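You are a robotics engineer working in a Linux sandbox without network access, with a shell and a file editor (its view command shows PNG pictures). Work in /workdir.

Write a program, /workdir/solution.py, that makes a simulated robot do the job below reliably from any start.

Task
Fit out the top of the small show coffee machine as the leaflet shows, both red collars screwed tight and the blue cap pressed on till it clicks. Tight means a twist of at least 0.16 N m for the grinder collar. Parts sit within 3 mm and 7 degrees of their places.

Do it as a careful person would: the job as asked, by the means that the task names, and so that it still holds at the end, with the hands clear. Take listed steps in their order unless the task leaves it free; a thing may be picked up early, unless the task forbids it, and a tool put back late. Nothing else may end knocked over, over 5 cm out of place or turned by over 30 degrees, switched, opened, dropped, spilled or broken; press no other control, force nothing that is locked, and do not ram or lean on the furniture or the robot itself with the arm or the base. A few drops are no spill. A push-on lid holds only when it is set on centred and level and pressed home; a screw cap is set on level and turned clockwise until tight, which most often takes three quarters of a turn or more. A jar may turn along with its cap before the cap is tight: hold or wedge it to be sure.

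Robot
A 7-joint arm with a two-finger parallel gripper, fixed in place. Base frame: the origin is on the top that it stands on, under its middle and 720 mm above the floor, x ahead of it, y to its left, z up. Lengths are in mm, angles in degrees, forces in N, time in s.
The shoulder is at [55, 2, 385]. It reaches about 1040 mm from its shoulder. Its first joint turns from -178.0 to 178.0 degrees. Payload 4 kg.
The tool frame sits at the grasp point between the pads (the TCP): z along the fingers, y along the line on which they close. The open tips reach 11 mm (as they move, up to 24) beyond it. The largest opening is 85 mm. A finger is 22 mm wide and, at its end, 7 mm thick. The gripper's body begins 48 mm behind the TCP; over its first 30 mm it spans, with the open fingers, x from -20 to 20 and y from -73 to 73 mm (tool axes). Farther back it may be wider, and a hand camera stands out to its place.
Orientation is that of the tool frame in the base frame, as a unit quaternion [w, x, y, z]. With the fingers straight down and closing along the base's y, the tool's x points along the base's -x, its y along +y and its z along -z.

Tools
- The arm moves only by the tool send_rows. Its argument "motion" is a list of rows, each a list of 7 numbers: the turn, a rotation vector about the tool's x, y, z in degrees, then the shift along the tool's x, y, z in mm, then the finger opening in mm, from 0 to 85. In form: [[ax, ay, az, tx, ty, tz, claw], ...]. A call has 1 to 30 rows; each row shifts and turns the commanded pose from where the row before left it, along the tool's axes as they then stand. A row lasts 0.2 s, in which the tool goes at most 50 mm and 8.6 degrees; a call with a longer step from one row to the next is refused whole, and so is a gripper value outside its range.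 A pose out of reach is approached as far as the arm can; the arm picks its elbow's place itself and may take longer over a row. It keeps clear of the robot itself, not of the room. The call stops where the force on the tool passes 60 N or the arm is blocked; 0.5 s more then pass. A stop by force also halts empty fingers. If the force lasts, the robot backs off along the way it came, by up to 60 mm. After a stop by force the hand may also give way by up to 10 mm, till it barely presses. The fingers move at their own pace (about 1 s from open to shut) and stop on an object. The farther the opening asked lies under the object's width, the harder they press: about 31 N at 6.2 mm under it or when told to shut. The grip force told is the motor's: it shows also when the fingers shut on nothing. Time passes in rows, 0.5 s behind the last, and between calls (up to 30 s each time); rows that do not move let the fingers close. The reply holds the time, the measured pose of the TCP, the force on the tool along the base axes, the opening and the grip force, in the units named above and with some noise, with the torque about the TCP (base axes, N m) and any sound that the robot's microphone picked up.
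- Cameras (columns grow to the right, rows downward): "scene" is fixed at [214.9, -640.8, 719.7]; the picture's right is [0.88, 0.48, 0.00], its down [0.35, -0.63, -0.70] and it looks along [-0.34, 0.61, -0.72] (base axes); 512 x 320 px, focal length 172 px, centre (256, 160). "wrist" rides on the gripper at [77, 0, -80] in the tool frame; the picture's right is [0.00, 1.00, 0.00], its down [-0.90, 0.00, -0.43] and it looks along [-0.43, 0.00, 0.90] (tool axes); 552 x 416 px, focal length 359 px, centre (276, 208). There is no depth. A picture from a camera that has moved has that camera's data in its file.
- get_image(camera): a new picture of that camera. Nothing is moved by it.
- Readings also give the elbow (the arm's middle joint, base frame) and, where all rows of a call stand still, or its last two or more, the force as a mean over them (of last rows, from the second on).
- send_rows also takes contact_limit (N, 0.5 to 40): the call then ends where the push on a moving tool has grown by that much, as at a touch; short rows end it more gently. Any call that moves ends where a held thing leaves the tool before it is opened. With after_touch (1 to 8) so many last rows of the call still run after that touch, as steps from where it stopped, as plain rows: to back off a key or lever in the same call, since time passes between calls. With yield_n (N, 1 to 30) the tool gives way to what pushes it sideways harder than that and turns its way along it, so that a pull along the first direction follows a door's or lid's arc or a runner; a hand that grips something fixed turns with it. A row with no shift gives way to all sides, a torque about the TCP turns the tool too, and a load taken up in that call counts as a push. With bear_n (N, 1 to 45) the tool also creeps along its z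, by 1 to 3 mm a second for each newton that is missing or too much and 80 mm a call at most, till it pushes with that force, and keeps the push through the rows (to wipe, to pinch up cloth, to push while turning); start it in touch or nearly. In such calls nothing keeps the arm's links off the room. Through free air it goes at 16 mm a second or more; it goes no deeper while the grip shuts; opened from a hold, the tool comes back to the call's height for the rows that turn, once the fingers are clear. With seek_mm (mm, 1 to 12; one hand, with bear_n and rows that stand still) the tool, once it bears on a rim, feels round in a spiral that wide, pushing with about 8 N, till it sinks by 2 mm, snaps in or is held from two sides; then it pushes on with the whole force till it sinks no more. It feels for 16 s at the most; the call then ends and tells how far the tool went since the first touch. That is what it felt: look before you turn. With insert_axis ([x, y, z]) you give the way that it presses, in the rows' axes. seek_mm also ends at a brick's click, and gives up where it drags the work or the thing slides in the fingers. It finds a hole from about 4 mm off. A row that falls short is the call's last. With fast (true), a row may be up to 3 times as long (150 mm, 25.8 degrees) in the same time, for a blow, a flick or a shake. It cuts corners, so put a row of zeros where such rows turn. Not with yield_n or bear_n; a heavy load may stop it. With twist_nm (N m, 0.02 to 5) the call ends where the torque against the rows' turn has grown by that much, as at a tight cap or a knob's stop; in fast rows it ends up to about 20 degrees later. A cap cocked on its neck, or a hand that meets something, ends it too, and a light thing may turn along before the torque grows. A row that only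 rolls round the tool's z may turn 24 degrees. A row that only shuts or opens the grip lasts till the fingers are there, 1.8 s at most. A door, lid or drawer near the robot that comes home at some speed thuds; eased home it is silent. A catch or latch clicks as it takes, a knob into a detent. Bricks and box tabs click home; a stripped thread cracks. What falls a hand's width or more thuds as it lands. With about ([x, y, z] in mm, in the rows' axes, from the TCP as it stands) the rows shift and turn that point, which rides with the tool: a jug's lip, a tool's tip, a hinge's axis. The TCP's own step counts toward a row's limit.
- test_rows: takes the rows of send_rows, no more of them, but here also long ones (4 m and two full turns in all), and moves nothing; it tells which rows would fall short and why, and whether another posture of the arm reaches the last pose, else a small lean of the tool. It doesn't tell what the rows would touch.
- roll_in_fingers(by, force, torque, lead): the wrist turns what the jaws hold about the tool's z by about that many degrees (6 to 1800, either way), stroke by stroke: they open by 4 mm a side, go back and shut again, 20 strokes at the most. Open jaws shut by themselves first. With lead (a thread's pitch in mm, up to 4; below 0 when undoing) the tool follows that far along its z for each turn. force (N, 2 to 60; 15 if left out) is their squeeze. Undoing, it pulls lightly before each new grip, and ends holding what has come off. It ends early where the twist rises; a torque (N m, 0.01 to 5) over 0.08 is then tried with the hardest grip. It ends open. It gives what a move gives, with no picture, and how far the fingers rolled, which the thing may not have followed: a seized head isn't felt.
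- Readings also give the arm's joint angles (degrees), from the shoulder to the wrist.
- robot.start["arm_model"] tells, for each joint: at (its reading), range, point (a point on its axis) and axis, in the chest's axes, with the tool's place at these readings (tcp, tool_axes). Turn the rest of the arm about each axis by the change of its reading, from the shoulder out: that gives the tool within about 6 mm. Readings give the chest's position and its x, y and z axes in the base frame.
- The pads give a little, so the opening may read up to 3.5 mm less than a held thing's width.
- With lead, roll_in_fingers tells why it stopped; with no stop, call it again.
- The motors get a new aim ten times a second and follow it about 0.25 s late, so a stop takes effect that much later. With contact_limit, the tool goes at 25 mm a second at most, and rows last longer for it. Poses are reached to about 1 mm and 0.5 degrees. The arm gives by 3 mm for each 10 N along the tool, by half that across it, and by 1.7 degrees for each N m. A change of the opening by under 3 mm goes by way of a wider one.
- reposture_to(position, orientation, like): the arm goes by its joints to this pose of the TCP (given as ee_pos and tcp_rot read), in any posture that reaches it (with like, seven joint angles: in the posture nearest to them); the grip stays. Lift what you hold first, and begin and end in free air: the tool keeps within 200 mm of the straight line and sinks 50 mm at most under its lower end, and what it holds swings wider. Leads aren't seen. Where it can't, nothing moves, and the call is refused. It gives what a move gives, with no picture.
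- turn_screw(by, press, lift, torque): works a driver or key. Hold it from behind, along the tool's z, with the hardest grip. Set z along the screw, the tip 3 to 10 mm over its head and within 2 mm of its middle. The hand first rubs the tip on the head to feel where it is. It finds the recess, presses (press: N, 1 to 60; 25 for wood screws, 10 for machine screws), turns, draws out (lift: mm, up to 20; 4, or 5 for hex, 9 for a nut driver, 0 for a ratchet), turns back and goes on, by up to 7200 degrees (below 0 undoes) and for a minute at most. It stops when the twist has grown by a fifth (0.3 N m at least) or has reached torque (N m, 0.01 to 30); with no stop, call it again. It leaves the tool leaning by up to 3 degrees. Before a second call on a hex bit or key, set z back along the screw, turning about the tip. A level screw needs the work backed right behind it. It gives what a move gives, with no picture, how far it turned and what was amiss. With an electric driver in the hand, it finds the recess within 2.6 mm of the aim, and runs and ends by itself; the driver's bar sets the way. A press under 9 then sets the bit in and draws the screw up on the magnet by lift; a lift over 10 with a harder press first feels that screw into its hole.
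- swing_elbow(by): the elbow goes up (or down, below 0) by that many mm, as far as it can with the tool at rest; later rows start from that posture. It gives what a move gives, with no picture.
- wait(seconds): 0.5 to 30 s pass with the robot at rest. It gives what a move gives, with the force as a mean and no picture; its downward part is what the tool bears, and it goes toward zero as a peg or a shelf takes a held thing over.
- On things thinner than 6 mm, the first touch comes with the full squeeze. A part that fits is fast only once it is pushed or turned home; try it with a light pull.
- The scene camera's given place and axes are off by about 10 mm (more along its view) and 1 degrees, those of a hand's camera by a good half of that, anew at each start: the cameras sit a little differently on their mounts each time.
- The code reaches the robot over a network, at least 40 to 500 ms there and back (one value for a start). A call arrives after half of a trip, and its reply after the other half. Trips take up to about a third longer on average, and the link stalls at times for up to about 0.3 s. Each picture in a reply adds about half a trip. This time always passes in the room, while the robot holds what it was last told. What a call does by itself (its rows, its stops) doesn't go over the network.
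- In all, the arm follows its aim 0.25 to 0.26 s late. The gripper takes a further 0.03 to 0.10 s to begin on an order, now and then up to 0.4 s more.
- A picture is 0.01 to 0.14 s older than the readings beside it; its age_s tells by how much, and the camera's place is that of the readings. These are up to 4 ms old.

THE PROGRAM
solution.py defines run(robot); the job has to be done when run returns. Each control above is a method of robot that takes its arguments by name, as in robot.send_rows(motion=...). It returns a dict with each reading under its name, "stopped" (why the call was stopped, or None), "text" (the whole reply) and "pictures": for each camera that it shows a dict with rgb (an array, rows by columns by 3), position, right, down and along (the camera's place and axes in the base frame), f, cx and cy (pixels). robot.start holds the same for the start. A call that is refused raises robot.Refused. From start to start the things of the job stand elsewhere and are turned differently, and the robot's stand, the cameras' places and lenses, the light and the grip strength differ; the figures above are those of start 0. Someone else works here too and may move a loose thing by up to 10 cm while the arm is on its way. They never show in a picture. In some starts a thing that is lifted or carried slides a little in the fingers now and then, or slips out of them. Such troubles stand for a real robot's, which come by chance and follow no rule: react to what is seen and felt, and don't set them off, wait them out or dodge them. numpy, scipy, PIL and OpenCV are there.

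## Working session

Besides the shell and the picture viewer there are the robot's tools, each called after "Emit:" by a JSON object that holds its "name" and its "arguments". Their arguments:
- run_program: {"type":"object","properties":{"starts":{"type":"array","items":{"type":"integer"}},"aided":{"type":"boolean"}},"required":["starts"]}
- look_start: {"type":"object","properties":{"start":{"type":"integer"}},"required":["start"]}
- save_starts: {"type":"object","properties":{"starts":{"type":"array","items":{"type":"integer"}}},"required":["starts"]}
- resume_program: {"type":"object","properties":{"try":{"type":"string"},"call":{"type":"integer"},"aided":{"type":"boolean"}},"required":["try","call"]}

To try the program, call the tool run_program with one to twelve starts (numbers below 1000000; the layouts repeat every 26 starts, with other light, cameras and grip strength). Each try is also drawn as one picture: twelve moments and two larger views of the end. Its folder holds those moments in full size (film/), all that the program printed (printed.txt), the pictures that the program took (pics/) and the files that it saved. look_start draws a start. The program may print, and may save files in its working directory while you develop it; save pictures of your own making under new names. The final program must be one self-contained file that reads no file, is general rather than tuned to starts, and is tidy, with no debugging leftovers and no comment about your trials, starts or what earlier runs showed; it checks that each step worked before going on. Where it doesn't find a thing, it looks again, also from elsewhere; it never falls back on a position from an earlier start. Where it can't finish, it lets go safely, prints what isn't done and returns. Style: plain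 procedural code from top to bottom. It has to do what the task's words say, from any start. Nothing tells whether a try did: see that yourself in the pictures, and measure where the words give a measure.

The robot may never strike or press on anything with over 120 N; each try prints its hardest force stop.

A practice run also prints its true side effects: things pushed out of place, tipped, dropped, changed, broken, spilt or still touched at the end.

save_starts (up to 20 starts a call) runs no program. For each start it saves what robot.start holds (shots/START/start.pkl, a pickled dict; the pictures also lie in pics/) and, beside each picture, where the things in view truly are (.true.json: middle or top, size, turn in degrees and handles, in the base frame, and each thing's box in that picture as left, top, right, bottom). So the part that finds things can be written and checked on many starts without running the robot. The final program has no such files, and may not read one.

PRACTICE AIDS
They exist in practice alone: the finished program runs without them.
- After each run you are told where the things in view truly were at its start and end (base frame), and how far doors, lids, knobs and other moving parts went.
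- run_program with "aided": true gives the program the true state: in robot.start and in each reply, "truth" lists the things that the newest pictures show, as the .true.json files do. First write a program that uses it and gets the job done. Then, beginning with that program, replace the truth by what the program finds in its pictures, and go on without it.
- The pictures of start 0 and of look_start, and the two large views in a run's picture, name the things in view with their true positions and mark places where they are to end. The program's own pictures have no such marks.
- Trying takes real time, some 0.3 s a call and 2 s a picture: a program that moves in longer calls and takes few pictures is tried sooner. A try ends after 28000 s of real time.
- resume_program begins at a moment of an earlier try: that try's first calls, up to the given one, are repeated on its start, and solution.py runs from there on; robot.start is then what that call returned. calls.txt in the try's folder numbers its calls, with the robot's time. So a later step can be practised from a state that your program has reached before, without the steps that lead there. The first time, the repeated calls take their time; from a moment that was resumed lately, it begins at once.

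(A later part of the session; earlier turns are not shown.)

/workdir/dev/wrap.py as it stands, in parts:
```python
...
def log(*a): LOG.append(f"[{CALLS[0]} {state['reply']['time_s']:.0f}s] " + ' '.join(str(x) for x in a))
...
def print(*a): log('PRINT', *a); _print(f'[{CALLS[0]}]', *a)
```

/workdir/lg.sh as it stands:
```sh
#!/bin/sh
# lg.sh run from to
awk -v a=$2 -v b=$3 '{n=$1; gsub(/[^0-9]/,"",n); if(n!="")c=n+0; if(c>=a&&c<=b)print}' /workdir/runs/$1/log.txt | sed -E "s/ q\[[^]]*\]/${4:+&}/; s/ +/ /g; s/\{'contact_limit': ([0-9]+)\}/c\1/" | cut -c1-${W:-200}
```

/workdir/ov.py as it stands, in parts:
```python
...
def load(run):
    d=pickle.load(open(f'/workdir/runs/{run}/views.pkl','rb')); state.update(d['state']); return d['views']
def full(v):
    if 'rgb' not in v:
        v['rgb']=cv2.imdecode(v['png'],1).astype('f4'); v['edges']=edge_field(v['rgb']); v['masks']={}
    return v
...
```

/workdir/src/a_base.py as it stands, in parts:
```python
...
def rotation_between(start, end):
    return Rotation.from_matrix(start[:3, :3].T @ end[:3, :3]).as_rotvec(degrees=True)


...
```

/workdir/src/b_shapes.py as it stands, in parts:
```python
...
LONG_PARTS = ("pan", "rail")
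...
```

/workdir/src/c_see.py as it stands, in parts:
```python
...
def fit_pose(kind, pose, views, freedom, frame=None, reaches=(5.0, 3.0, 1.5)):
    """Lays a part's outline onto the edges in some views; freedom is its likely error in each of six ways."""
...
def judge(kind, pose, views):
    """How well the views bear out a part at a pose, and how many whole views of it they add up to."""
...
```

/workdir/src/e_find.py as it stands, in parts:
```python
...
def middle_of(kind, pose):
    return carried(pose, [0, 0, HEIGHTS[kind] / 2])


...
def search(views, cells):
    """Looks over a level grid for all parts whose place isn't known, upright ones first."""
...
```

Emit:
{"name": "run_program", "arguments": {"starts": [1,2,5,6,7,8,9,10], "aided": true}}

```text
start 1: the program ran to its end; ended at 188 s after 98 calls; force stops 0; side effects: none; picture: runs/018_start1/film.png
truly, at the start (base frame, mm): cup warming pan middle [487.0, -330.0, 10.0], turned 96.0 degrees; cup rail middle [502.0, 224.0, 29.0], turned 87.0 degrees; ring burr middle [387.0, -293.0, 12.0], turned 67.0 degrees; empty bean hopper middle [253.0, -324.0, 43.0], turned -171.0 degrees; finger guard middle [319.0, -624.0, 28.0], turned 158.0 degrees; house lid middle [254.0, -509.0, 15.0], turned 175.0 degrees; ring burr middle [360.0, 185.0, 12.0], turned -85.0 degrees; empty bean hopper middle [243.0, 214.0, 43.0], turned -78.0 degrees; finger guard middle [426.0, 401.0, 28.0], turned 3.0 degrees; decaf lid middle [154.0, 381.0, 15.0], turned -132.0 degrees; tablet chute cap middle [434.0, -539.0, 10.0], turned -73.0 degrees; grinder collar middle [377.0, -423.0, 16.0], turned 73.0 degrees; grinder collar middle [386.0, 281.0, 16.0], turned 18.0 degrees
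truly, at the end (base frame, mm): cup warming pan middle [487.0, -330.0, 10.0], turned 96.0 degrees; cup rail middle [502.0, 224.0, 29.0], turned 87.0 degrees; ring burr middle [237.0, -122.0, 302.0], turned 68.0 degrees; empty bean hopper middle [253.0, -324.0, 43.0], turned -171.0 degrees; finger guard middle [319.0, -624.0, 28.0], turned 158.0 degrees; house lid middle [254.0, -509.0, 15.0], turned 175.0 degrees; ring burr middle [237.0, 22.0, 302.0], turned -64.0 degrees; empty bean hopper middle [243.0, 214.0, 43.0], turned -78.0 degrees; finger guard middle [426.0, 401.0, 28.0], turned 3.0 degrees; decaf lid middle [154.0, 381.0, 15.0], turned -132.0 degrees; tablet chute cap middle [434.0, -539.0, 10.0], turned -73.0 degrees; grinder collar middle [377.0, -423.0, 16.0], turned 73.0 degrees; grinder collar middle [386.0, 281.0, 16.0], turned 18.0 degrees
[93] decaf burr: the arm was stopped on its way (stopped in row 27: the arm was blocked (forearm on something outside); the commanded pose is now the measured one)
[94] decaf burr: no loose burr was found
[95] decaf burr: no loose burr was found
[96] decaf burr: no loose burr was found

start 2: the program ran to its end; ended at 412 s after 276 calls; force stops 0; side effects: none; picture: runs/018_start2/film.png
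truly, at the start (base frame, mm): cup warming pan middle [465.0, -253.0, 10.0], turned 88.0 degrees; cup rail middle [497.0, 382.0, 29.0], turned 92.0 degrees; ring burr middle [362.0, -156.0, 12.0], turned 153.0 degrees; empty bean hopper middle [246.0, -298.0, 43.0], turned 0.0 degrees; finger guard middle [275.0, -439.0, 28.0], turned 177.0 degrees; house lid middle [361.0, -550.0, 15.0], turned 14.0 degrees; ring burr middle [390.0, 406.0, 12.0], turned 4.0 degrees; empty bean hopper middle [193.0, 287.0, 43.0], turned -127.0 degrees; finger guard middle [391.0, 263.0, 28.0], turned 167.0 degrees; decaf lid middle [158.0, 582.0, 15.0], turned -115.0 degrees; tablet chute cap middle [473.0, -441.0, 10.0], turned 23.0 degrees; grinder collar middle [361.0, -304.0, 16.0], turned 86.0 degrees; grinder collar middle [324.0, 559.0, 16.0], turned 17.0 degrees
truly, at the end (base frame, mm): cup rail middle [497.0, 382.0, 29.0], turned 92.0 degrees; ring burr middle [238.0, -22.0, 302.0], turned -155.0 degrees; empty bean hopper middle [246.0, -298.0, 43.0], turned 0.0 degrees; house lid middle [361.0, -550.0, 15.0], turned 14.0 degrees; ring burr middle [221.0, 410.0, 12.0], turned 18.0 degrees; empty bean hopper middle [193.0, 287.0, 43.0], turned -127.0 degrees; decaf lid middle [158.0, 582.0, 15.0], turned -115.0 degrees; grinder collar middle [324.0, 559.0, 16.0], turned 17.0 degrees; coffee bag middle [-68.0, 450.0, 108.0], turned 82.0 degrees; coffee bag middle [-38.0, 609.0, 108.0], turned 73.0 degrees
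[70] house burr: the arm was stopped on its way (stopped in row 28: the arm was blocked (forearm on something outside); the commanded pose is now the measured one)
[130] house burr: the burr did not go into its seat
[141] set down burr [220. 410.]
[197] house burr: the burr did not go into its seat
[208] set down burr [220. 410.]
[264] house burr: the burr did not go into its seat
[275] set down burr [220. 410.]

start 5: the program ran to its end; ended at 240 s after 116 calls; force stops 0; side effects: none; picture: runs/018_start5/film.png
truly, at the start (base frame, mm): cup warming pan middle [475.0, -391.0, 10.0], turned 90.0 degrees; ring burr middle [381.0, -223.0, 12.0], turned -13.0 degrees; empty bean hopper middle [257.0, -271.0, 43.0], turned 39.0 degrees; finger guard middle [416.0, -531.0, 28.0], turned -3.0 degrees; house lid middle [281.0, -519.0, 15.0], turned 95.0 degrees; finger guard middle [529.0, 80.0, 28.0], turned -10.0 degrees; decaf lid middle [317.0, 502.0, 15.0], turned -110.0 degrees; tablet chute cap middle [378.0, -287.0, 10.0], turned 78.0 degrees; grinder collar middle [377.0, -401.0, 16.0], turned 82.0 degrees
truly, at the end (base frame, mm): cup warming pan middle [475.0, -391.0, 10.0], turned 90.0 degrees; cup rail middle [475.0, 300.0, 29.0], turned 90.0 degrees; ring burr middle [237.0, -122.0, 302.0], turned 38.0 degrees; empty bean hopper middle [257.0, -271.0, 43.0], turned 39.0 degrees; finger guard middle [416.0, -531.0, 28.0], turned -3.0 degrees; house lid middle [281.0, -519.0, 15.0], turned 95.0 degrees; ring burr middle [237.0, 22.0, 302.0], turned 82.0 degrees; empty bean hopper middle [222.0, 252.0, 43.0], turned -25.0 degrees; finger guard middle [529.0, 80.0, 28.0], turned -10.0 degrees; decaf lid middle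 [317.0, 502.0, 15.0], turned -110.0 degrees; tablet chute cap middle [378.0, -287.0, 10.0], turned 78.0 degrees; grinder collar middle [377.0, -401.0, 16.0], turned 82.0 degrees; grinder collar middle [377.0, 339.0, 16.0], turned -61.0 degrees
[87] decaf burr: the burr slipped out of the fingers
[113] decaf burr: the arm was stopped on its way (stopped in row 29: the arm was blocked (forearm on something outside); the commanded pose is now the measured one)
[114] decaf burr: no loose burr was found
[115] decaf burr: no loose burr was found

start 6: the program ran to its end; ended at 1160 s after 523 calls; force stops 0; side effects: none; picture: runs/018_start6/film.png
truly, at the start (base frame, mm): cup rail middle [479.0, 281.0, 29.0], turned -70.0 degrees; ring burr middle [517.0, 105.0, 12.0], turned -81.0 degrees; finger guard middle [387.0, -525.0, 28.0], turned 129.0 degrees; house lid middle [264.0, -458.0, 15.0], turned 14.0 degrees; ring burr middle [390.0, 462.0, 12.0], turned 34.0 degrees; empty bean hopper middle [117.0, 321.0, 43.0], turned -78.0 degrees; finger guard middle [243.0, 433.0, 28.0], turned 40.0 degrees; decaf lid middle [136.0, 557.0, 15.0], turned 164.0 degrees; grinder collar middle [344.0, 615.0, 16.0], turned 136.0 degrees
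truly, at the end (base frame, mm): cup warming pan middle [410.0, 50.0, 300.0], turned -90.0 degrees; cup rail middle [361.0, 50.0, 319.0], turned -90.0 degrees; empty bean hopper middle [237.0, -22.0, 357.0], turned 173.0 degrees; finger guard middle [387.0, -525.0, 28.0], turned 129.0 degrees; house lid middle [264.0, -458.0, 15.0], turned 14.0 degrees; ring burr middle [237.0, 121.0, 302.0], turned 14.0 degrees; empty bean hopper middle [120.0, 330.0, 43.0], turned -65.0 degrees; finger guard middle [243.0, 433.0, 28.0], turned 40.0 degrees; decaf lid middle [136.0, 557.0, 15.0], turned 164.0 degrees; tablet chute cap middle [317.0, 50.0, 300.0], turned -121.0 degrees; grinder collar middle [237.0, -22.0, 312.0], turned 78.0 degrees; grinder collar middle [237.0, 122.0, 312.0], turned 146.0 degrees; coffee bag middle [-68.0, 450.0, 108.0], turned 82.0 degrees; coffee bag middle [-38.0, 609.0, 108.0], turned 73.0 degrees
[155] decaf collar: the collar slipped out of the fingers
[316] house hopper: the arm was stopped on its way (stopped in row 26: the arm was blocked (forearm on something outside); the commanded pose is now the measured one)
[375] house hopper: the hopper did not go into its seat
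[385] set down hopper [120. 330.]
[441] house hopper: the hopper did not go into its seat
[451] set down hopper [120. 330.]
[507] house hopper: the hopper did not go into its seat
[517] set down hopper [120. 330.]

start 7: the program ran to its end; ended at 464 s after 286 calls; force stops 0; side effects: none; picture: runs/018_start7/film.png
truly, at the start (base frame, mm): cup warming pan middle [478.0, -202.0, 10.0], turned -77.0 degrees; cup rail middle [469.0, 328.0, 29.0], turned -99.0 degrees; empty bean hopper middle [273.0, -253.0, 43.0], turned 78.0 degrees; ring burr middle [380.0, 279.0, 12.0], turned -8.0 degrees; empty bean hopper middle [150.0, 316.0, 43.0], turned 80.0 degrees; finger guard middle [337.0, 485.0, 28.0], turned -114.0 degrees; decaf lid middle [106.0, 560.0, 15.0], turned -15.0 degrees; grinder collar middle [500.0, -449.0, 16.0], turned 64.0 degrees; grinder collar middle [359.0, 391.0, 16.0], turned 4.0 degrees
truly, at the end (base frame, mm): cup warming pan middle [478.0, -202.0, 10.0], turned -77.0 degrees; cup rail middle [469.0, 328.0, 29.0], turned -99.0 degrees; ring burr middle [237.0, -22.0, 302.0], turned -109.0 degrees; ring burr middle [220.0, 410.0, 12.0], turned 63.0 degrees; empty bean hopper middle [150.0, 316.0, 43.0], turned 80.0 degrees; finger guard middle [337.0, 485.0, 28.0], turned -114.0 degrees; decaf lid middle [106.0, 560.0, 15.0], turned -15.0 degrees; grinder collar middle [500.0, -449.0, 16.0], turned 64.0 degrees; grinder collar middle [359.0, 391.0, 16.0], turned 4.0 degrees; coffee bag middle [-68.0, 450.0, 108.0], turned 82.0 degrees; coffee bag middle [-38.0, 609.0, 108.0], turned 73.0 degrees
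[79] house burr: the arm was stopped on its way (stopped in row 29: the arm was blocked (forearm on something outside); the commanded pose is now the measured one)
[139] house burr: the burr did not go into its seat
[150] set down burr [220. 410.]
[206] house burr: the burr did not go into its seat
[217] set down burr [220. 410.]
[274] house burr: the burr did not go into its seat
[286] set down burr [220. 410.]

start 8: the program ran to its end; ended at 1218 s after 518 calls; force stops 0; side effects: none; picture: runs/018_start8/film.png
truly, at the start (base frame, mm): cup warming pan middle [487.0, -252.0, 10.0], turned 95.0 degrees; cup rail middle [513.0, 370.0, 29.0], turned 86.0 degrees; ring burr middle [362.0, -140.0, 12.0], turned -103.0 degrees; empty bean hopper middle [266.0, -256.0, 43.0], turned 89.0 degrees; finger guard middle [385.0, -219.0, 28.0], turned 169.0 degrees; house lid middle [305.0, -546.0, 15.0], turned 149.0 degrees; tablet chute cap middle [503.0, -409.0, 10.0], turned 4.0 degrees; grinder collar middle [259.0, -391.0, 16.0], turned -132.0 degrees; grinder collar middle [338.0, 340.0, 16.0], turned -73.0 degrees
truly, at the end (base frame, mm): cup warming pan middle [410.0, 50.0, 300.0], turned -90.0 degrees; cup rail middle [361.0, 50.0, 319.0], turned 90.0 degrees; empty bean hopper middle [237.0, -22.0, 357.0], turned 144.0 degrees; finger guard middle [385.0, -219.0, 28.0], turned 169.0 degrees; house lid middle [305.0, -546.0, 15.0], turned 149.0 degrees; empty bean hopper middle [183.0, 312.0, 43.0], turned 112.0 degrees; tablet chute cap middle [317.0, 50.0, 300.0], turned 64.0 degrees; grinder collar middle [237.0, -22.0, 312.0], turned -78.0 degrees; grinder collar middle [237.0, 122.0, 312.0], turned -85.0 degrees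; coffee bag middle [-68.0, 450.0, 108.0], turned 82.0 degrees; coffee bag middle [-38.0, 609.0, 108.0], turned 73.0 degrees
[228] warming pan: the pan is no longer where it was
[316] house hopper: the arm was stopped on its way (stopped in row 28: the arm was blocked (forearm on something outside); the commanded pose is now the measured one)
[375] house hopper: the hopper did not go into its seat
[385] set down hopper [180. 310.]
[440] house hopper: the hopper did not go into its seat
[450] set down hopper [180. 310.]
[506] house hopper: the hopper did not go into its seat
[516] set down hopper [180. 310.]

start 9: the program ran to its end; ended at 990 s after 488 calls; force stops 0; side effects: none; picture: runs/018_start9/film.png
truly, at the start (base frame, mm): cup warming pan middle [431.0, -349.0, 10.0], turned 85.0 degrees; cup rail middle [514.0, 158.0, 29.0], turned -88.0 degrees; ring burr middle [366.0, -157.0, 12.0], turned -110.0 degrees; empty bean hopper middle [256.0, -251.0, 43.0], turned 84.0 degrees; finger guard middle [337.0, -557.0, 28.0], turned -23.0 degrees; house lid middle [267.0, -396.0, 15.0], turned 92.0 degrees; tablet chute cap middle [256.0, -506.0, 10.0], turned -43.0 degrees; grinder collar middle [518.0, -94.0, 16.0], turned -170.0 degrees
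truly, at the end (base frame, mm): cup warming pan middle [409.0, 49.0, 300.0], turned -90.0 degrees; cup rail middle [360.0, 50.0, 319.0], turned -90.0 degrees; empty bean hopper middle [237.0, -22.0, 357.0], turned 151.0 degrees; finger guard middle [337.0, -557.0, 28.0], turned -23.0 degrees; house lid middle [267.0, -396.0, 15.0], turned 92.0 degrees; empty bean hopper middle [240.0, 311.0, 43.0], turned 21.0 degrees; finger guard middle [190.0, 421.0, 28.0], turned 165.0 degrees; tablet chute cap middle [317.0, 50.0, 300.0], turned 24.0 degrees; grinder collar middle [237.0, -22.0, 312.0], turned -161.0 degrees; grinder collar middle [237.0, 122.0, 312.0], turned 165.0 degrees; coffee bag middle [-68.0, 450.0, 108.0], turned 82.0 degrees; coffee bag middle [-38.0, 609.0, 108.0], turned 73.0 degrees
[289] house hopper: the arm was stopped on its way (stopped in row 26: the arm was blocked (forearm on something outside); the commanded pose is now the measured one)
[348] house hopper: the hopper did not go into its seat
[358] set down hopper [240. 310.]
[413] house hopper: the hopper did not go into its seat
[423] set down hopper [240. 310.]
[478] house hopper: the hopper did not go into its seat
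[488] set down hopper [240. 310.]

start 10: the program ran to its end; ended at 1183 s after 598 calls; force stops 0; side effects: none; picture: runs/018_start10/film.png
truly, at the start (base frame, mm): cup warming pan middle [484.0, -251.0, 10.0], turned 109.0 degrees; cup rail middle [478.0, 522.0, 29.0], turned -80.0 degrees; ring burr middle [505.0, -44.0, 12.0], turned 160.0 degrees; empty bean hopper middle [255.0, -200.0, 43.0], turned 90.0 degrees; finger guard middle [359.0, -501.0, 28.0], turned -131.0 degrees; house lid middle [289.0, -339.0, 15.0], turned -176.0 degrees; ring burr middle [388.0, 451.0, 12.0], turned 141.0 degrees; empty bean hopper middle [74.0, 324.0, 43.0], turned -28.0 degrees; finger guard middle [356.0, 321.0, 28.0], turned -63.0 degrees; decaf lid middle [133.0, 632.0, 15.0], turned -120.0 degrees; tablet chute cap middle [478.0, -419.0, 10.0], turned -32.0 degrees; grinder collar middle [412.0, -74.0, 16.0], turned -131.0 degrees; grinder collar middle [464.0, 329.0, 16.0], turned 50.0 degrees
truly, at the end (base frame, mm): cup warming pan middle [409.0, 100.0, 300.0], turned -90.0 degrees; cup rail middle [361.0, 100.0, 319.0], turned -90.0 degrees; empty bean hopper middle [238.0, 28.0, 357.0], turned 170.0 degrees; finger guard middle [359.0, -501.0, 28.0], turned -131.0 degrees; ring burr middle [237.0, 172.0, 302.0], turned 129.0 degrees; empty bean hopper middle [80.0, 332.0, 43.0], turned -31.0 degrees; finger guard middle [356.0, 321.0, 28.0], turned -63.0 degrees; decaf lid middle [133.0, 632.0, 15.0], turned -120.0 degrees; tablet chute cap middle [317.0, 100.0, 300.0], turned 29.0 degrees; grinder collar middle [237.0, 28.0, 312.0], turned -33.0 degrees; grinder collar middle [237.0, 172.0, 312.0], turned 61.0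 degrees; coffee bag middle [-68.0, 500.0, 108.0], turned 82.0 degrees; coffee bag middle [-38.0, 659.0, 108.0], turned 73.0 degrees
[183] blue cap: the cap is no longer where it was
[299] warming pan: the pan did not go into its seat
[308] set down pan [240. 410.]
[391] house hopper: the arm was stopped on its way (stopped in row 26: the arm was blocked (forearm on something outside); the commanded pose is now the measured one)
[450] house hopper: the hopper did not go into its seat
[460] set down hopper [ 80. 330.]
[516] house hopper: the hopper did not go into its seat
[526] set down hopper [ 80. 330.]
[582] house hopper: the hopper did not go into its seat
[592] set down hopper [ 80. 330.]
```

```bash
cd /workdir; for s in 1 2 6 8; do grep -B3 'arm was blocked' runs/018_start$s/log.txt | grep '^   \.' | head -4 | tail -2 | sed -E 's/ +/ /g' | cut -c1-150; grep -m1 TEXT runs/018_start$s/log.txt | cut -c1-700; done; grep -c ' repo' runs/018*/log.txt;  grep -c 'REFUSED' runs/018*/log.txt; python3 - <<'E'
import re,glob,numpy as np
q=np.array([[float(x) for x in m.split()] for f in glob.glob('/workdir/runs/018*/log.txt') for m in re.findall(r' q\[([^]]*)\]',open(f).read())])
print(np.percentile(q,[0,1,10,50,90,99,100],axis=0).round())
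E
```

```text
 .91 171s fit/release/rise/move send6 p[236.3 21.4 401.8] F[ 0.5 -0.2 -0.2] tz0.0 w53.9 q[ 14 -18 5 122 1 76 11] 
 .93 178s fit/look_at/travel send30 p[206.4 39.1 441.3] F[ 1.2 0.9 -0.3] tz-0.02 w85.3 q[ 6 -30 -23 121 8 81 -51] stopped in row 27: the arm was block
!!TEXT "time_s: 178.2\nee_pos: [206.4, 39.1, 441.3]\ntcp_rot: [0.093, 0.964, -0.203, 0.145]\nft_force: [1.2, 0.9, -0.3]\nwrist_torque: [0.01, 0.01, -0.02]\nwidth: 85.3\ngrip_force: 0.2\njoint angles: [5.5, -29.9, -22.8, 120.6, 7.6, 80.7, -50.8]\nelbow: [-148.4, -26.9, 746.2]\njoints allow a turn about the tool's z o"'n something, up to 74 N\nchest position: [0.0, 0.0, 384.9]\nchest axes: [[1.0, 0.0, 0.0], [0.0, 1.0, 0.0], [0.0, 0.0, 1.0]]\nhardest press of base, trunk or arm so far: 74 N\nstops so far: 1\nstopped in row 27: the arm was blocked (forearm on something outside); the commanded pose is now the measured one'
 .68 123s fit/release/rise/move send6 p[249.2 -21.8 402.5] F[-0.8 -0.9 -0.1] tz0.01 w53.4 q[-10 -3 -5 112 1 86 5] 
 .70 130s fit/look_at/travel send28 p[230.2 3.6 449.9] F[-0.7 0.5 -0.4] tz-0.03 w85.1 q[-11 -30 -25 120 9 78 -59] stopped in row 28: the arm was block
!!TEXT "time_s: 129.9\nee_pos: [230.2, 3.6, 449.9]\ntcp_rot: [0.098, 0.904, -0.378, 0.174]\nft_force: [-0.7, 0.5, -0.4]\nwrist_torque: [-0.02, -0.02, -0.03]\nwidth: 85.1\ngrip_force: 0.1\njoint angles: [-10.8, -30.3, -25.0, 119.9, 8.6, 77.8, -58.7]\nelbow: [-150.9, 33.6, 746.8]\njoints allow a turn about the tool's "' something, up to 74 N\nchest position: [-0.1, 0.0, 384.8]\nchest axes: [[1.0, 0.0, 0.0], [0.0, 1.0, 0.0], [0.0, 0.0, 1.0]]\nhardest press of base, trunk or arm so far: 74 N\nstops so far: 1\nstopped in row 28: the arm was blocked (forearm on something outside); the commanded pose is now the measured one'
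 .314 829s fit/release/rise/move send6 p[215.1 30.6 479.8] F[1. 0.7 0.5] tz0.03 w15.9 q[ 18 -22 3 110 2 92 5] 
 .316 836s fit/look_at/travel send26 p[229.3 5.8 505.4] F[ 0.6 -0.2 -0.2] tz-0.01 w85.3 q[ -8 -30 -22 110 10 87 -57] stopped in row 26: the arm was bl
!!TEXT "time_s: 382.4\nee_pos: [215.3, 2.3, 465.1]\ntcp_rot: [0.089, 0.897, -0.387, 0.193]\nft_force: [0.3, -1.4, 0.0]\nwrist_torque: [-0.01, -0.01, 0.06]\nwidth: 85.3\ngrip_force: 0.1\njoint angles: [5.8, -31.4, -19.1, 119.1, 13.4, 82.8, -70.3]\nelbow: [-160.1, -29.5, 740.9]\njoints allow a turn about the tool's z ""nt angles: [5.8, -31.4, -19.1, 119.1, 13.4, 82.8, -70.3]\nelbow: [-160.1, -29.5, 740.9]\njoints allow a turn about the tool's z of: [50.0, -240.0]\nthe forearm leant on something, up to 17 N\nchest position: [0.1, -0.1, 384.5]\nchest axes: [[1.0, 0.0, -0.0004], [0.0, 1.0, 0.0003], [0.0004, -0.0003, 1.0]]"
 .314 862s fit/release/rise/move send6 p[219.3 29.3 481. ] F[1.5 1.1 0.2] tz-0.01 w15.9 q[ 18 -21 5 109 1 93 8] 
 .316 871s fit/look_at/travel send28 p[229.7 4.8 507.4] F[ 0.3 -0.1 0.5] tz0.0 w84.8 q[ -8 -30 -22 110 10 87 -58] stopped in row 28: the arm was block
!!TEXT "time_s: 178.9\nee_pos: [215.3, 2.3, 456.1]\ntcp_rot: [0.088, 0.895, -0.393, 0.191]\nft_force: [-0.6, -0.4, -0.7]\nwrist_torque: [0.02, 0.02, 0.03]\nwidth: 85.1\ngrip_force: 0.0\njoint angles: [4.5, -31.4, -19.7, 120.5, 12.9, 81.2, -70.7]\nelbow: [-161.2, -21.7, 745.5]\njoints allow a turn about the tool's z ""int angles: [4.5, -31.4, -19.7, 120.5, 12.9, 81.2, -70.7]\nelbow: [-161.2, -21.7, 745.5]\njoints allow a turn about the tool's z of: [40.0, -240.0]\nthe forearm leant on something, up to 24 N\nchest position: [0.3, 0.1, 384.6]\nchest axes: [[1.0, 0.0, -0.0006], [0.0, 1.0, -0.0003], [0.0006, 0.0003, 1.0]]"
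runs/018_start1/log.txt:17
runs/018_start10/log.txt:57
runs/018_start2/log.txt:23
runs/018_start5/log.txt:16
runs/018_start6/log.txt:52
runs/018_start7/log.txt:26
runs/018_start8/log.txt:48
runs/018_start9/log.txt:39
runs/018_start1/log.txt:1
runs/018_start10/log.txt:6
runs/018_start2/log.txt:1
runs/018_start5/log.txt:0
runs/018_start6/log.txt:6
runs/018_start7/log.txt:0
runs/018_start8/log.txt:2
runs/018_start9/log.txt:0
[[-111.  -34. -146.   39.  -38.    2. -158.]
 [ -75.  -30. -143.   66.  -22.   10. -108.]
 [ -42.  -23.  -18.   97.   -5.   25.  -32.]
 [  12.   -3.    1.  116.    2.   66.    3.]
 [  67.   49.   13.  130.   15.   90.   35.]
 [  90.   65.   35.  136.   24.   98.   84.]
 [ 102.   75.  107.  140.   55.  112.  134.]]
```

```bash
cd /workdir && grep -h REFUSED runs/018*/log.txt | sed 's/.*REFUSED//' | sed -E 's/[0-9]+/N/g' | sort | uniq -c; cat > t_elb.py <<'E'
import re,glob,sys,numpy as np
from scipy.spatial.transform import Rotation as R
rows=[]
for f in glob.glob(f'/workdir/runs/{sys.argv[1]}*/log.txt'):
    for l in open(f):
        m=re.search(r' q\[([^]]*)\]',l)
        if m and l.startswith('   .'):
            q=np.array(m[1].split(),float); A=R.from_euler('ZY',q[:2],degrees=True); e=A.apply([0,0,420.8]); w=e+(A*R.from_euler('ZY',[-q[2],q[3]],degrees=True)).apply([0,0,314.3])
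            n=np.array([-w[1],w[0],0])/np.hypot(*w[:2]); rows.append((abs(e@n),f.split('/')[3],re.sub(' +',' ',l)[:130].strip(),q[1]))
a=np.array([r[0] for r in rows]); print(np.percentile(a,[50,90,99,100]).round())
for r in sorted(rows,reverse=True)[:60:6]: print(round(r[0]),r[1],r[2])
print('low'); b=[r for r in rows if r[3]>30]; print(np.percentile([r[0] for r in b],[50,90,99,100]).round())
for r in sorted(b,reverse=True)[:36:6]: print(round(r[0]),r[1],r[2])
E
python3 t_elb.py 018; W=150 ./lg.sh 018_start9 37 72 q | grep -E 'travel' | sed -E 's/F\[.*q\[/q[/'
```

```text
     16  reposture_to it found no way there; nothing moved
[ 12.  86. 253. 259.]
259 018_start10 .446 957s fit/seat/rise/move send1 p[201.5 68.7 446.6] F[ 0. 0.2 -1.4] tz-0.02 w2.1 q[ -67 38 -141 114 22 96 -36]
259 018_start10 .429 939s fit/seat/lower/move send4 {'contact_limit': 6} p[203.1 69.8 441.6] F[ 0.1 -0.7 0.9] tz-0.03 w2.1 q[ -67 38 -140 115 22
259 018_start10 .432 942s fit/seat/rise/move send1 p[203.2 71.1 446.7] F[-0.1 -0.1 -0.6] tz0.0 w2.1 q[ -67 38 -140 114 22 95 -36]
253 018_start10 .422 932s fit/seat/rise/move send1 p[202.5 71.8 446.7] F[-0.4 -0.3 -1. ] tz-0.02 w2.1 q[ -67 37 -140 114 22 95 -36]
253 018_start10 .435 946s fit/seat/lower/move send2 {'contact_limit': 6} p[202.4 73.3 441.1] F[-0.3 -0.2 -0.3] tz-0.05 w2.1 q[ -67 37 -140 115 22
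253 018_start10 .413 923s fit/seat/lower/move send4 {'contact_limit': 6} p[201.9 72.4 441.7] F[ 0.2 -0.8 -0.1] tz0.02 w2.1 q[ -67 37 -140 115 22
253 018_start10 .415 925s fit/seat/rise/move send3 p[204. 71.6 466.3] F[-0.4 0.8 -1. ] tz-0.02 w2.1 q[ -67 37 -141 110 21 98 -36]
240 018_start10 .561 1135s fit/seat/lower/move send4 {'contact_limit': 6} p[204. 69.8 441.1] F[-1. 1. -0.7] tz-0.02 w2.1 q[ -73 35 -141 116 21 93
240 018_start10 .572 1146s fit/seat/rise/move send1 p[201.2 71.8 445.4] F[-0.1 1.1 -0.1] tz-0.03 w2.1 q[ -73 35 -142 115 21 93 -33]
240 018_start10 .558 1132s fit/seat/rise/move send1 p[201.4 69.2 445. ] F[-0.1 0. -1.6] tz0.0 w2.1 q[ -74 35 -142 115 21 93 -32]
low
[  7. 240. 259. 259.]
259 018_start10 .446 957s fit/seat/rise/move send1 p[201.5 68.7 446.6] F[ 0. 0.2 -1.4] tz-0.02 w2.1 q[ -67 38 -141 114 22 96 -36]
259 018_start10 .429 939s fit/seat/lower/move send4 {'contact_limit': 6} p[203.1 69.8 441.6] F[ 0.1 -0.7 0.9] tz-0.03 w2.1 q[ -67 38 -140 115 22
259 018_start10 .432 942s fit/seat/rise/move send1 p[203.2 71.1 446.7] F[-0.1 -0.1 -0.6] tz0.0 w2.1 q[ -67 38 -140 114 22 95 -36]
253 018_start10 .422 932s fit/seat/rise/move send1 p[202.5 71.8 446.7] F[-0.4 -0.3 -1. ] tz-0.02 w2.1 q[ -67 37 -140 114 22 95 -36]
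253 018_start10 .435 946s fit/seat/lower/move send2 {'contact_limit': 6} p[202.4 73.3 441.1] F[-0.3 -0.2 -0.3] tz-0.05 w2.1 q[ -67 37 -140 115 22
253 018_start10 .413 923s fit/seat/lower/move send4 {'contact_limit': 6} p[201.9 72.4 441.7] F[ 0.2 -0.8 -0.1] tz0.02 w2.1 q[ -67 37 -140 115 22
 .38 64s survey/look_at/travel send10 p[ 353. -202.8 417. ] q[-19 -10 13 119 4 46 -4] 
 .39 65s survey/look_at/travel/reposture repo0 p[ 354.3 -202.5 414.8] q[-30 -10 4 119 1 46 -1] 
 .41 68s survey/look_at/travel send12 p[ 418.5 -477.1 414.9] q[-44 23 14 82 -9 52 7] 
 .42 70s survey/look_at/travel/reposture repo0 p[ 421. -475. 415.3] q[-52 23 2 82 -1 51 1] 
 .44 72s survey/look_at/travel send9 p[ 211.2 -469.9 414.1] q[-64 9 10 101 -4 46 3] 
 .45 73s survey/look_at/travel/reposture repo0 p[ 210.3 -470.2 415. ] q[-68 9 5 100 -2 46 2] 
 .47 77s survey/look_at/travel send9 p[ 209.7 -264.2 413.9] q[-33 -13 22 118 8 59 -9] 
 .49 85s fit/pick/look_at/travel send1 p[ 228.5 -261.2 402.7] q[-31 -10 21 118 6 57 -7] 
 .50 88s fit/pick/look_at/travel send9 p[ 383.1 -164.1 307. ] q[-18 5 10 124 -2 36 2] 
 .52 92s fit/pick/go_to/travel send19 p[ 387.3 -182.8 121.5] q[-25 44 12 105 -17 49 -2] 
 .53 94s fit/pick/go_to/travel/reposture repo0 p[ 384.2 -179.9 119.8] q[-32 44 2 106 -8 46 -10] 
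 .61 108s fit/seat/bring_over/go_to/travel send23 p[242.6 -21.6 383.7] q[-16 -3 -10 116 1 83 5] 
 .62 110s fit/seat/bring_over/go_to/travel/reposture repo0 p[241.8 -22.1 383.3] q[ -1 -3 4 116 2 83 4] 
 .70 126s fit/look_at/travel send28 p[216.6 1. 450.8] q[ 0 -32 -21 121 11 80 -66] 
 .71 128s _run_code/fit/look_at/travel/reposture repo0 p[215.4 -3.3 452.3] q[ 8 -30 -17 121 14 82 -73] the arm was bloc
```

```bash
cd /workdir && python3 t_elb.py 016 | head -3; W=150 ./lg.sh 018_start10 391 410 q | grep -E 'travel|REF' | sed -E 's/F\[.*q\[/q[/'; for s in 6 8 10; do grep -B1 REFUSED runs/018_start$s/log.txt | grep '^   \.' | head -3| sed -E 's/F\[.*q\[/q[/; s/ +/ /g' | cut -c1-120; done; grep -hE ' hold ' runs/018*/log.txt | awk '{print}' | sed -E 's/ +/ /g' | python3 -c "
import sys,re,numpy as np
D={}
for l in sys.stdin:
    m=re.search(r'hold (.*) w .*change \[(.*?)\] tilt \[(.*?)\] err \[(.*?)\] true tilt (\d+)',l)
    if m: D.setdefault(m[1],[]).append(np.array((' '.join(m.groups()[1:])).split(),float))
np.set_printoptions(precision=1,suppress=True,linewidth=200)
for k,v in D.items(): v=np.array(v); print(k,len(v),'maxchange',abs(v[:,:3]).max(0),'tilt',v[:,3].max(),v[:,7].max(),'err',v[:,4:7].mean(0),v[:,4:7].std(0),abs(v[:,4:7]).max(0))
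"; grep -h 'SITS.*False' runs/018*/log.txt | cut -c1-150; ./lg.sh 018_start10 225 330 | grep -E 'hold|plan|lower.*stopped|place' | sed -E 's/stopped in.*//' | cut -c1-140| sed -n '1,14p;28,40p'
```

```text
[ 14.  45.  89. 123.]
123 016_start8 .155 383s fit/tighten/move send8 p[236.7 -21.6 405.1] F[ 0. 0. -0.8] tz-0.01 w74.5 q[ 39 -23 29 122 11 79 34]
107 016_start8 .151 376s _run_module_as_main/_run_code/fit/tighten send4 p[236.6 -22.5 330.5] F[-0.4 -1. -0.2] tz0.28 w58.3 q[ 41 -19 36 134 12
 .391 881s fit/look_at/travel send27 p[206.3 48.3 504.6] q[ 13 -30 -20 110 10 90 -53] stopped in row 26: the arm was bl
 .393 887s fit/pick/look_at/travel send13 p[139.1 203.6 406.4] q[ 41 -25 -21 124 -5 65 -18] 
 .394 889s fit/pick/look_at/travel/reposture repo0 p[138.6 204. 404.9] q[ 85 -22 3 125 11 65 -44] 
 .395 892s fit/pick/look_at/travel send9 p[ 73.6 293.5 337.8] q[102 -14 12 138 8 32 -9] 
 .396 893s fit/pick/look_at/travel/reposture repo0 p[ 73.6 293.3 338.2] q[ 90 -14 3 137 2 31 -2] 
 .398 897s fit/pick/go_to/travel send12 p[ 20. 314.6 181.9] q[ 83 25 -18 128 16 29 -13] 
[398 897s] REFUSED reposture_to it found no way there; nothing moved
 .406 915s fit/seat/bring_over/go_to/travel send30 p[253.4 100. 530.7] q[ -60 29 -130 93 23 106 -27] 
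 .407 917s fit/seat/bring_over/go_to/travel send4 p[200.3 71.4 465.1] q[ -68 36 -142 111 21 98 -36] 
 .323 854s fit/pick/go_to/travel send12 p[ 63.1 321.5 181.5] q[ 82 25 -10 127 10 28 -9] 
 .377 934s set_down/bring_over/go_to/travel send29 p[ 69.6 331.4 410.4] q[ 36 9 -58 101 7 74 -6] 
 .389 960s fit/pick/go_to/travel send12 p[ 63.6 331.9 183.2] q[ 80 26 -13 125 11 30 -11] 
 .38 77s survey/look_at/travel send10 p[ 355.7 -204.1 414.8] q[-19 -10 13 120 4 45 -4] 
 .295 819s fit/pick/look_at/travel send5 p[ 184.8 -265.5 407.9] q[-28 -13 36 117 1 62 28] 
 .398 897s fit/pick/go_to/travel send12 p[ 20. 314.6 181.9] q[ 83 25 -18 128 16 29 -13] 
 .452 968s set_down/bring_over/go_to/travel send25 p[ 26.8 322.5 431.8] q[ 28 20 -90 98 21 82 -23] 
 .464 995s fit/pick/go_to/travel send12 p[ 24.7 324.8 182.7] q[ 82 26 -18 126 16 30 -16] 
burr 56 maxchange [1.2 0.9 3.3] tilt 2.9 3.0 err [ 0.  -0.  -0.1] [0.5 0.4 0.5] [2.2 1.2 2.5]
collar 8 maxchange [1.3 1.6 8.5] tilt 1.8 1.0 err [-0.3 -0.3 -1. ] [0.6 0.4 0.4] [1.3 1.  1.8]
cap 4 maxchange [0.6 0.7 0.3] tilt 1.1 0.0 err [ 0.3  0.  -0.2] [0.1 0.3 0.6] [0.4 0.4 1. ]
pan 15 maxchange [1.  0.1 0.8] tilt 5.9 4.0 err [ 0.3  0.3 -0.6] [0.6 0.5 0.4] [1.4 0.8 1.3]
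rail 4 maxchange [0.7 0.  0.3] tilt 0.3 1.0 err [0.4 0.4 1.2] [0.7 0.9 2.8] [1.5 1.9 6. ]
hopper 79 maxchange [ 2.1  2.7 10.3] tilt 1.7 2.0 err [ 0.4  0.1 -1.5] [0.8 0.6 1. ] [2.1 1.8 4.7]
[352 813s] SITS rail False [361.1 100.5 319. ] [('cup rail', [361.0, 100.0, 319.0], 0, -90.0)]
[294 783s] SITS rail False [361.3  50.3 319. ] [('cup rail', [361.0, 50.0, 319.0], 0, -90.0)]
[227 610s] place pan [ 484.2 -251.2 10. ] [('cup warming pan', [484.0, -251.0, 10.0], 0, 109.0)]
[227 610s] plan pan ([-0.0, -0.0, -1.0], 85, array([40., 35.]))
[230 614s] place pan [ 484.2 -251.1 10. ] [('cup warming pan', [484.0, -251.0, 10.0], 0, 109.0)]
[232 617s] place pan [ 484. -251.1 10. ] [('cup warming pan', [484.0, -251.0, 10.0], 0, 109.0)]
[240 636s] hold pan w 80.2 change [ 0.6 -0. -0.8] tilt [2.9] err [ 0.9 0.2 -1. ] true tilt 0
 .242 641s fit/seat/lower/move send12 c6 p[408.4 101.8 310.2] F[ 0.4 -1.3 1.3] tz0.02 w80.2 
[245 643s] hold pan w 80.2 change [-0.8 -0. -0.4] tilt [4.7] err [ 0.1 0.2 -0.1] true tilt 3
 .247 647s fit/seat/lower/move send12 c6 p[409.6 102.3 309.4] F[ 0.3 -1.1 1.2] tz0.07 w80.2 
[250 649s] hold pan w 80.2 change [ 1. -0.1 0.8] tilt [5.9] err [ 1.3 0.5 -0. ] true tilt 2
 .252 654s fit/seat/lower/move send11 c6 p[409.2 100.8 308.5] F[ 0.4 0.4 -0.3] tz-0.04 w80.2 
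 .255 658s fit/seat/lower/move send12 c6 p[408.5 102. 310.9] F[0.1 0.2 0.1] tz0.05 w80.2 
 .258 661s fit/seat/lower/move send12 c6 p[407.2 101.3 314.9] F[ 0.5 -0.9 -1.1] tz-0.04 w80.2 
 .261 665s fit/seat/lower/move send11 c6 p[407.5 101.3 313.8] F[ 0.8 0.3 -0.3] tz0.02 w80.2 
 .264 668s fit/seat/lower/move send12 c6 p[408.5 99. 310.6] F[-0.1 1.5 1. ] tz0.0 w80.2 
 .305 730s set_down/lower/move send11 c6 p[240.7 410.4 15.4] F[-0.1 0.3 1.1] tz0.04 w80.2 
[310 737s] place pan [240. 411.1 10. ] [('cup warming pan', [241.0, 410.0, 10.0], 0, -114.0)]
[310 737s] plan pan ([0.0, -0.0, -1.0], 85, array([40., 35.]))
[312 740s] place pan [240.7 411.2 10. ] [('cup warming pan', [241.0, 410.0, 10.0], 0, -114.0)]
[314 743s] place pan [240.7 411. 10. ] [('cup warming pan', [241.0, 410.0, 10.0], 0, -114.0)]
[320 756s] hold pan w 80.1 change [-0.1 0. -0.4] tilt [1.1] err [-0.5 0.8 -0.3] true tilt 1
```

```bash
cd /workdir && for a in "8 224 228" "10 176 183" "5 85 87" "6 153 155"; do set -- $a; W=130 ./lg.sh 018_start$1 $2 $3 | sed -E 's/F\[.*tz[^ ]*//'; grep -A40 "^\[$3 .*PRINT" runs/018_start$1/log.txt | grep -m1 ' place '; done; cat > /tmp/a.py <<'E'
import sys; sys.path.insert(0,'/workdir')
from ov import *
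for run in sorted(glob.glob('runs/018*')):
    V=load(run[5:])
    for i,v in enumerate(V[:-1]):
        if v['who'][0]=='fit' and v['fitted'][-1]['kind'] in LONG_PARTS and V[i+1]['who'][:2]==['look_at','fit']:
            p=v['fitted'][-1]; k,g=p['kind'],p['pose']; o=[]
            for W in ([v],[V[i+1]],[v,V[i+1]]):
                W=[full(w) for w in W]; P=fit_pose(k,g,W,np.array([2,2,4,3,3,1]),reaches=(3,2,1.5)); o+=[(middle_of(k,P)-middle_of(k,g)).round(1),rotation_between(g,P).round(1),round(judge(k,P,W)[0],2),'|']
            print(k,*o)
E
OMP_NUM_THREADS=1 python3 /tmp/a.py
```

```text
 .224 668s fit/pick/go_to/travel send12 p[ 485.8 -250.4 104.4]  w85.1 
 .225 670s fit/pick/go_to/travel/reposture repo0 p[ 486.9 -253. 105.7]  w85.1 
[226 670s] place pan [ 487.2 -252.8 10. ] [('cup warming pan', [487.0, -252.0, 10.0], 0, 95.0)]
 .227 673s fit/pick/move send6 c8 p[ 486.1 -253.2 50.9]  w85.1 
[228 673s] PRINT warming pan: the pan is no longer where it was
[238 696s] place pan [ 487.6 -338.9   10. ] [('cup warming pan', [484.0, -339.0, 10.0], 0, 95.0)]
 .176 520s fit/pick/look_at/travel/reposture repo0 p[424.3 54.6 403. ]  w84.8 
 .177 525s fit/pick/look_at/travel send21 p[ 454.6 -395.5 303. ]  w84.8 
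 .178 527s fit/pick/look_at/travel/reposture repo0 p[ 455.3 -395.1 304.3]  w84.8 
[179 527s] place cap [ 478.2 -418.4 9.5] [('tablet chute cap', [478.0, -419.0, 10.0], 0, -32.0)]
[179 527s] plan cap ([-0.0, -0.0, -1.0], 56, array([26.6, 28.5]))
 .180 530s fit/pick/go_to/travel send11 p[ 478. -420.4 114.6]  w56.0 
[181 530s] place cap [ 477.8 -417.9 9.5] [('tablet chute cap', [478.0, -419.0, 10.0], 0, -32.0)]
 .182 533s fit/pick/move send6 c8 p[ 477.4 -416.2 61.9]  w56.0 
[183 533s] PRINT blue cap: the cap is no longer where it was
[193 552s] place cap [ 424.5 -393.6    9.5] [('tablet chute cap', [425.0, -394.0, 10.0], 0, -31.0)]
 .85 164s fit/pick/move send7 c8 p[373.2 173.7 32. ]  w58.1 
 .86 165s _run_code/fit/pick/set_fingers send1 p[373.2 174.4 32.6]  w39.6 
 .87 168s fit/pick/move send10 p[381.3 183.9 121.6]  w0.0 stopped in row 10: the held thing left the tool; t
!!TEXT "time_s: 168.0\nee_pos: [381.3, 183.9, 121.6]\ntcp_rot: [0.023, 0.936, 0.344, -0.067]\nft_force: [-0.2, 0.4, -0.3]\nwrist_t
[87 168s] PRINT decaf burr: the burr slipped out of the fingers
[95 190s] place burr [404.2 173.8  12. ] [('ring burr', [404.0, 174.0, 12.0], 0, 93.0)]
 .153 408s _run_code/fit/pick/set_fingers send1 p[345.2 615.2 29.2]  w58.1 
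 .154 410s fit/pick/move send9 p[343.3 614.5 117.6]  w58.1 
 .155 416s fit/seat/bring_over/go_to/travel send28 p[296.8 233.5 364.1]  w0.1 thud stopped in row 23: the he
!!TEXT "time_s: 415.5\nee_pos: [296.8, 233.5, 364.1]\ntcp_rot: [-0.002, 0.908, 0.419, 0.003]\nft_force: [0.3, -0.5, 0.9]\nwrist_to
[155 416s] PRINT decaf collar: the collar slipped out of the fingers
[171 450s] place collar [326.8 306.2  16. ] [('grinder collar', [326.0, 306.0, 16.0], 0, 159.0)]
pan [ 0.3 -1.4 -0.3] [ 2.5 -0.2 -0.1] 0.95 | [-0.2 -0.7 -0.1] [ 3.4  0.3 -0.1] 0.81 | [ 0.2 -1.  -0.2] [ 2.1 -0.1 -0.2] 0.92 |
rail [-0.3 -1.4 -2.4] [ 0.6 -0.2 -0. ] 0.81 | [-0.2 -0.3 -3.8] [0.5 0.7 0.2] 0.82 | [-0.3 -0.8 -3.5] [0.6 0.2 0.1] 0.82 |
pan [ 0.8  0.1 -0.4] [ 0.6 -0.2 -0.3] 1.05 | [ 1.1  0.4 -0.4] [ 2.3  0.2 -0.4] 0.86 | [ 1.   0.3 -0.4] [ 1.7  0.  -0.4] 0.95 |
rail [ 0.7 -8.7 -9.3] [-0.1 -0.7 -0.1] 0.87 | [ 0.3  0.2 -3.6] [0.5 0.6 0. ] 0.88 | [ 0.3  0.5 -3.7] [ 0.5  1.  -0. ] 0.88 |
pan [ 0.6 -0.1  0.3] [ 2. -0.  0.] 0.99 | [ 0.8  0.2 -0.2] [2.8 0.3 0. ] 0.8 | [ 0.7 -0.1  0.2] [ 2.5 -0.   0. ] 0.89 |
rail [-0.6  0.4 -1.5] [ 0.7 -0.2 -0.1] 0.88 | [-0.9 -0.1 -3.1] [1.2 0.1 0. ] 0.86 | [-0.8 -0.1 -2.6] [ 1.2  0.1 -0. ] 0.87 |
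pan [ 0.2 -0.6 -0.2] [ 1.5  0.1 -0.1] 1.03 | [-0.  -1.  -0.7] [ 2.7 -0.  -0.1] 0.85 | [ 0.1 -1.  -0.3] [ 1.5  0.  -0.1] 0.95 |
rail [-0.5  0.  -2.9] [-0.5  0.   0. ] 1.1 | [-0.8  0.5 -3.5] [0.7 0.3 0.1] 0.87 | [-0.8  0.2 -2.6] [ 0.7 -0.   0.1] 0.89 |
```

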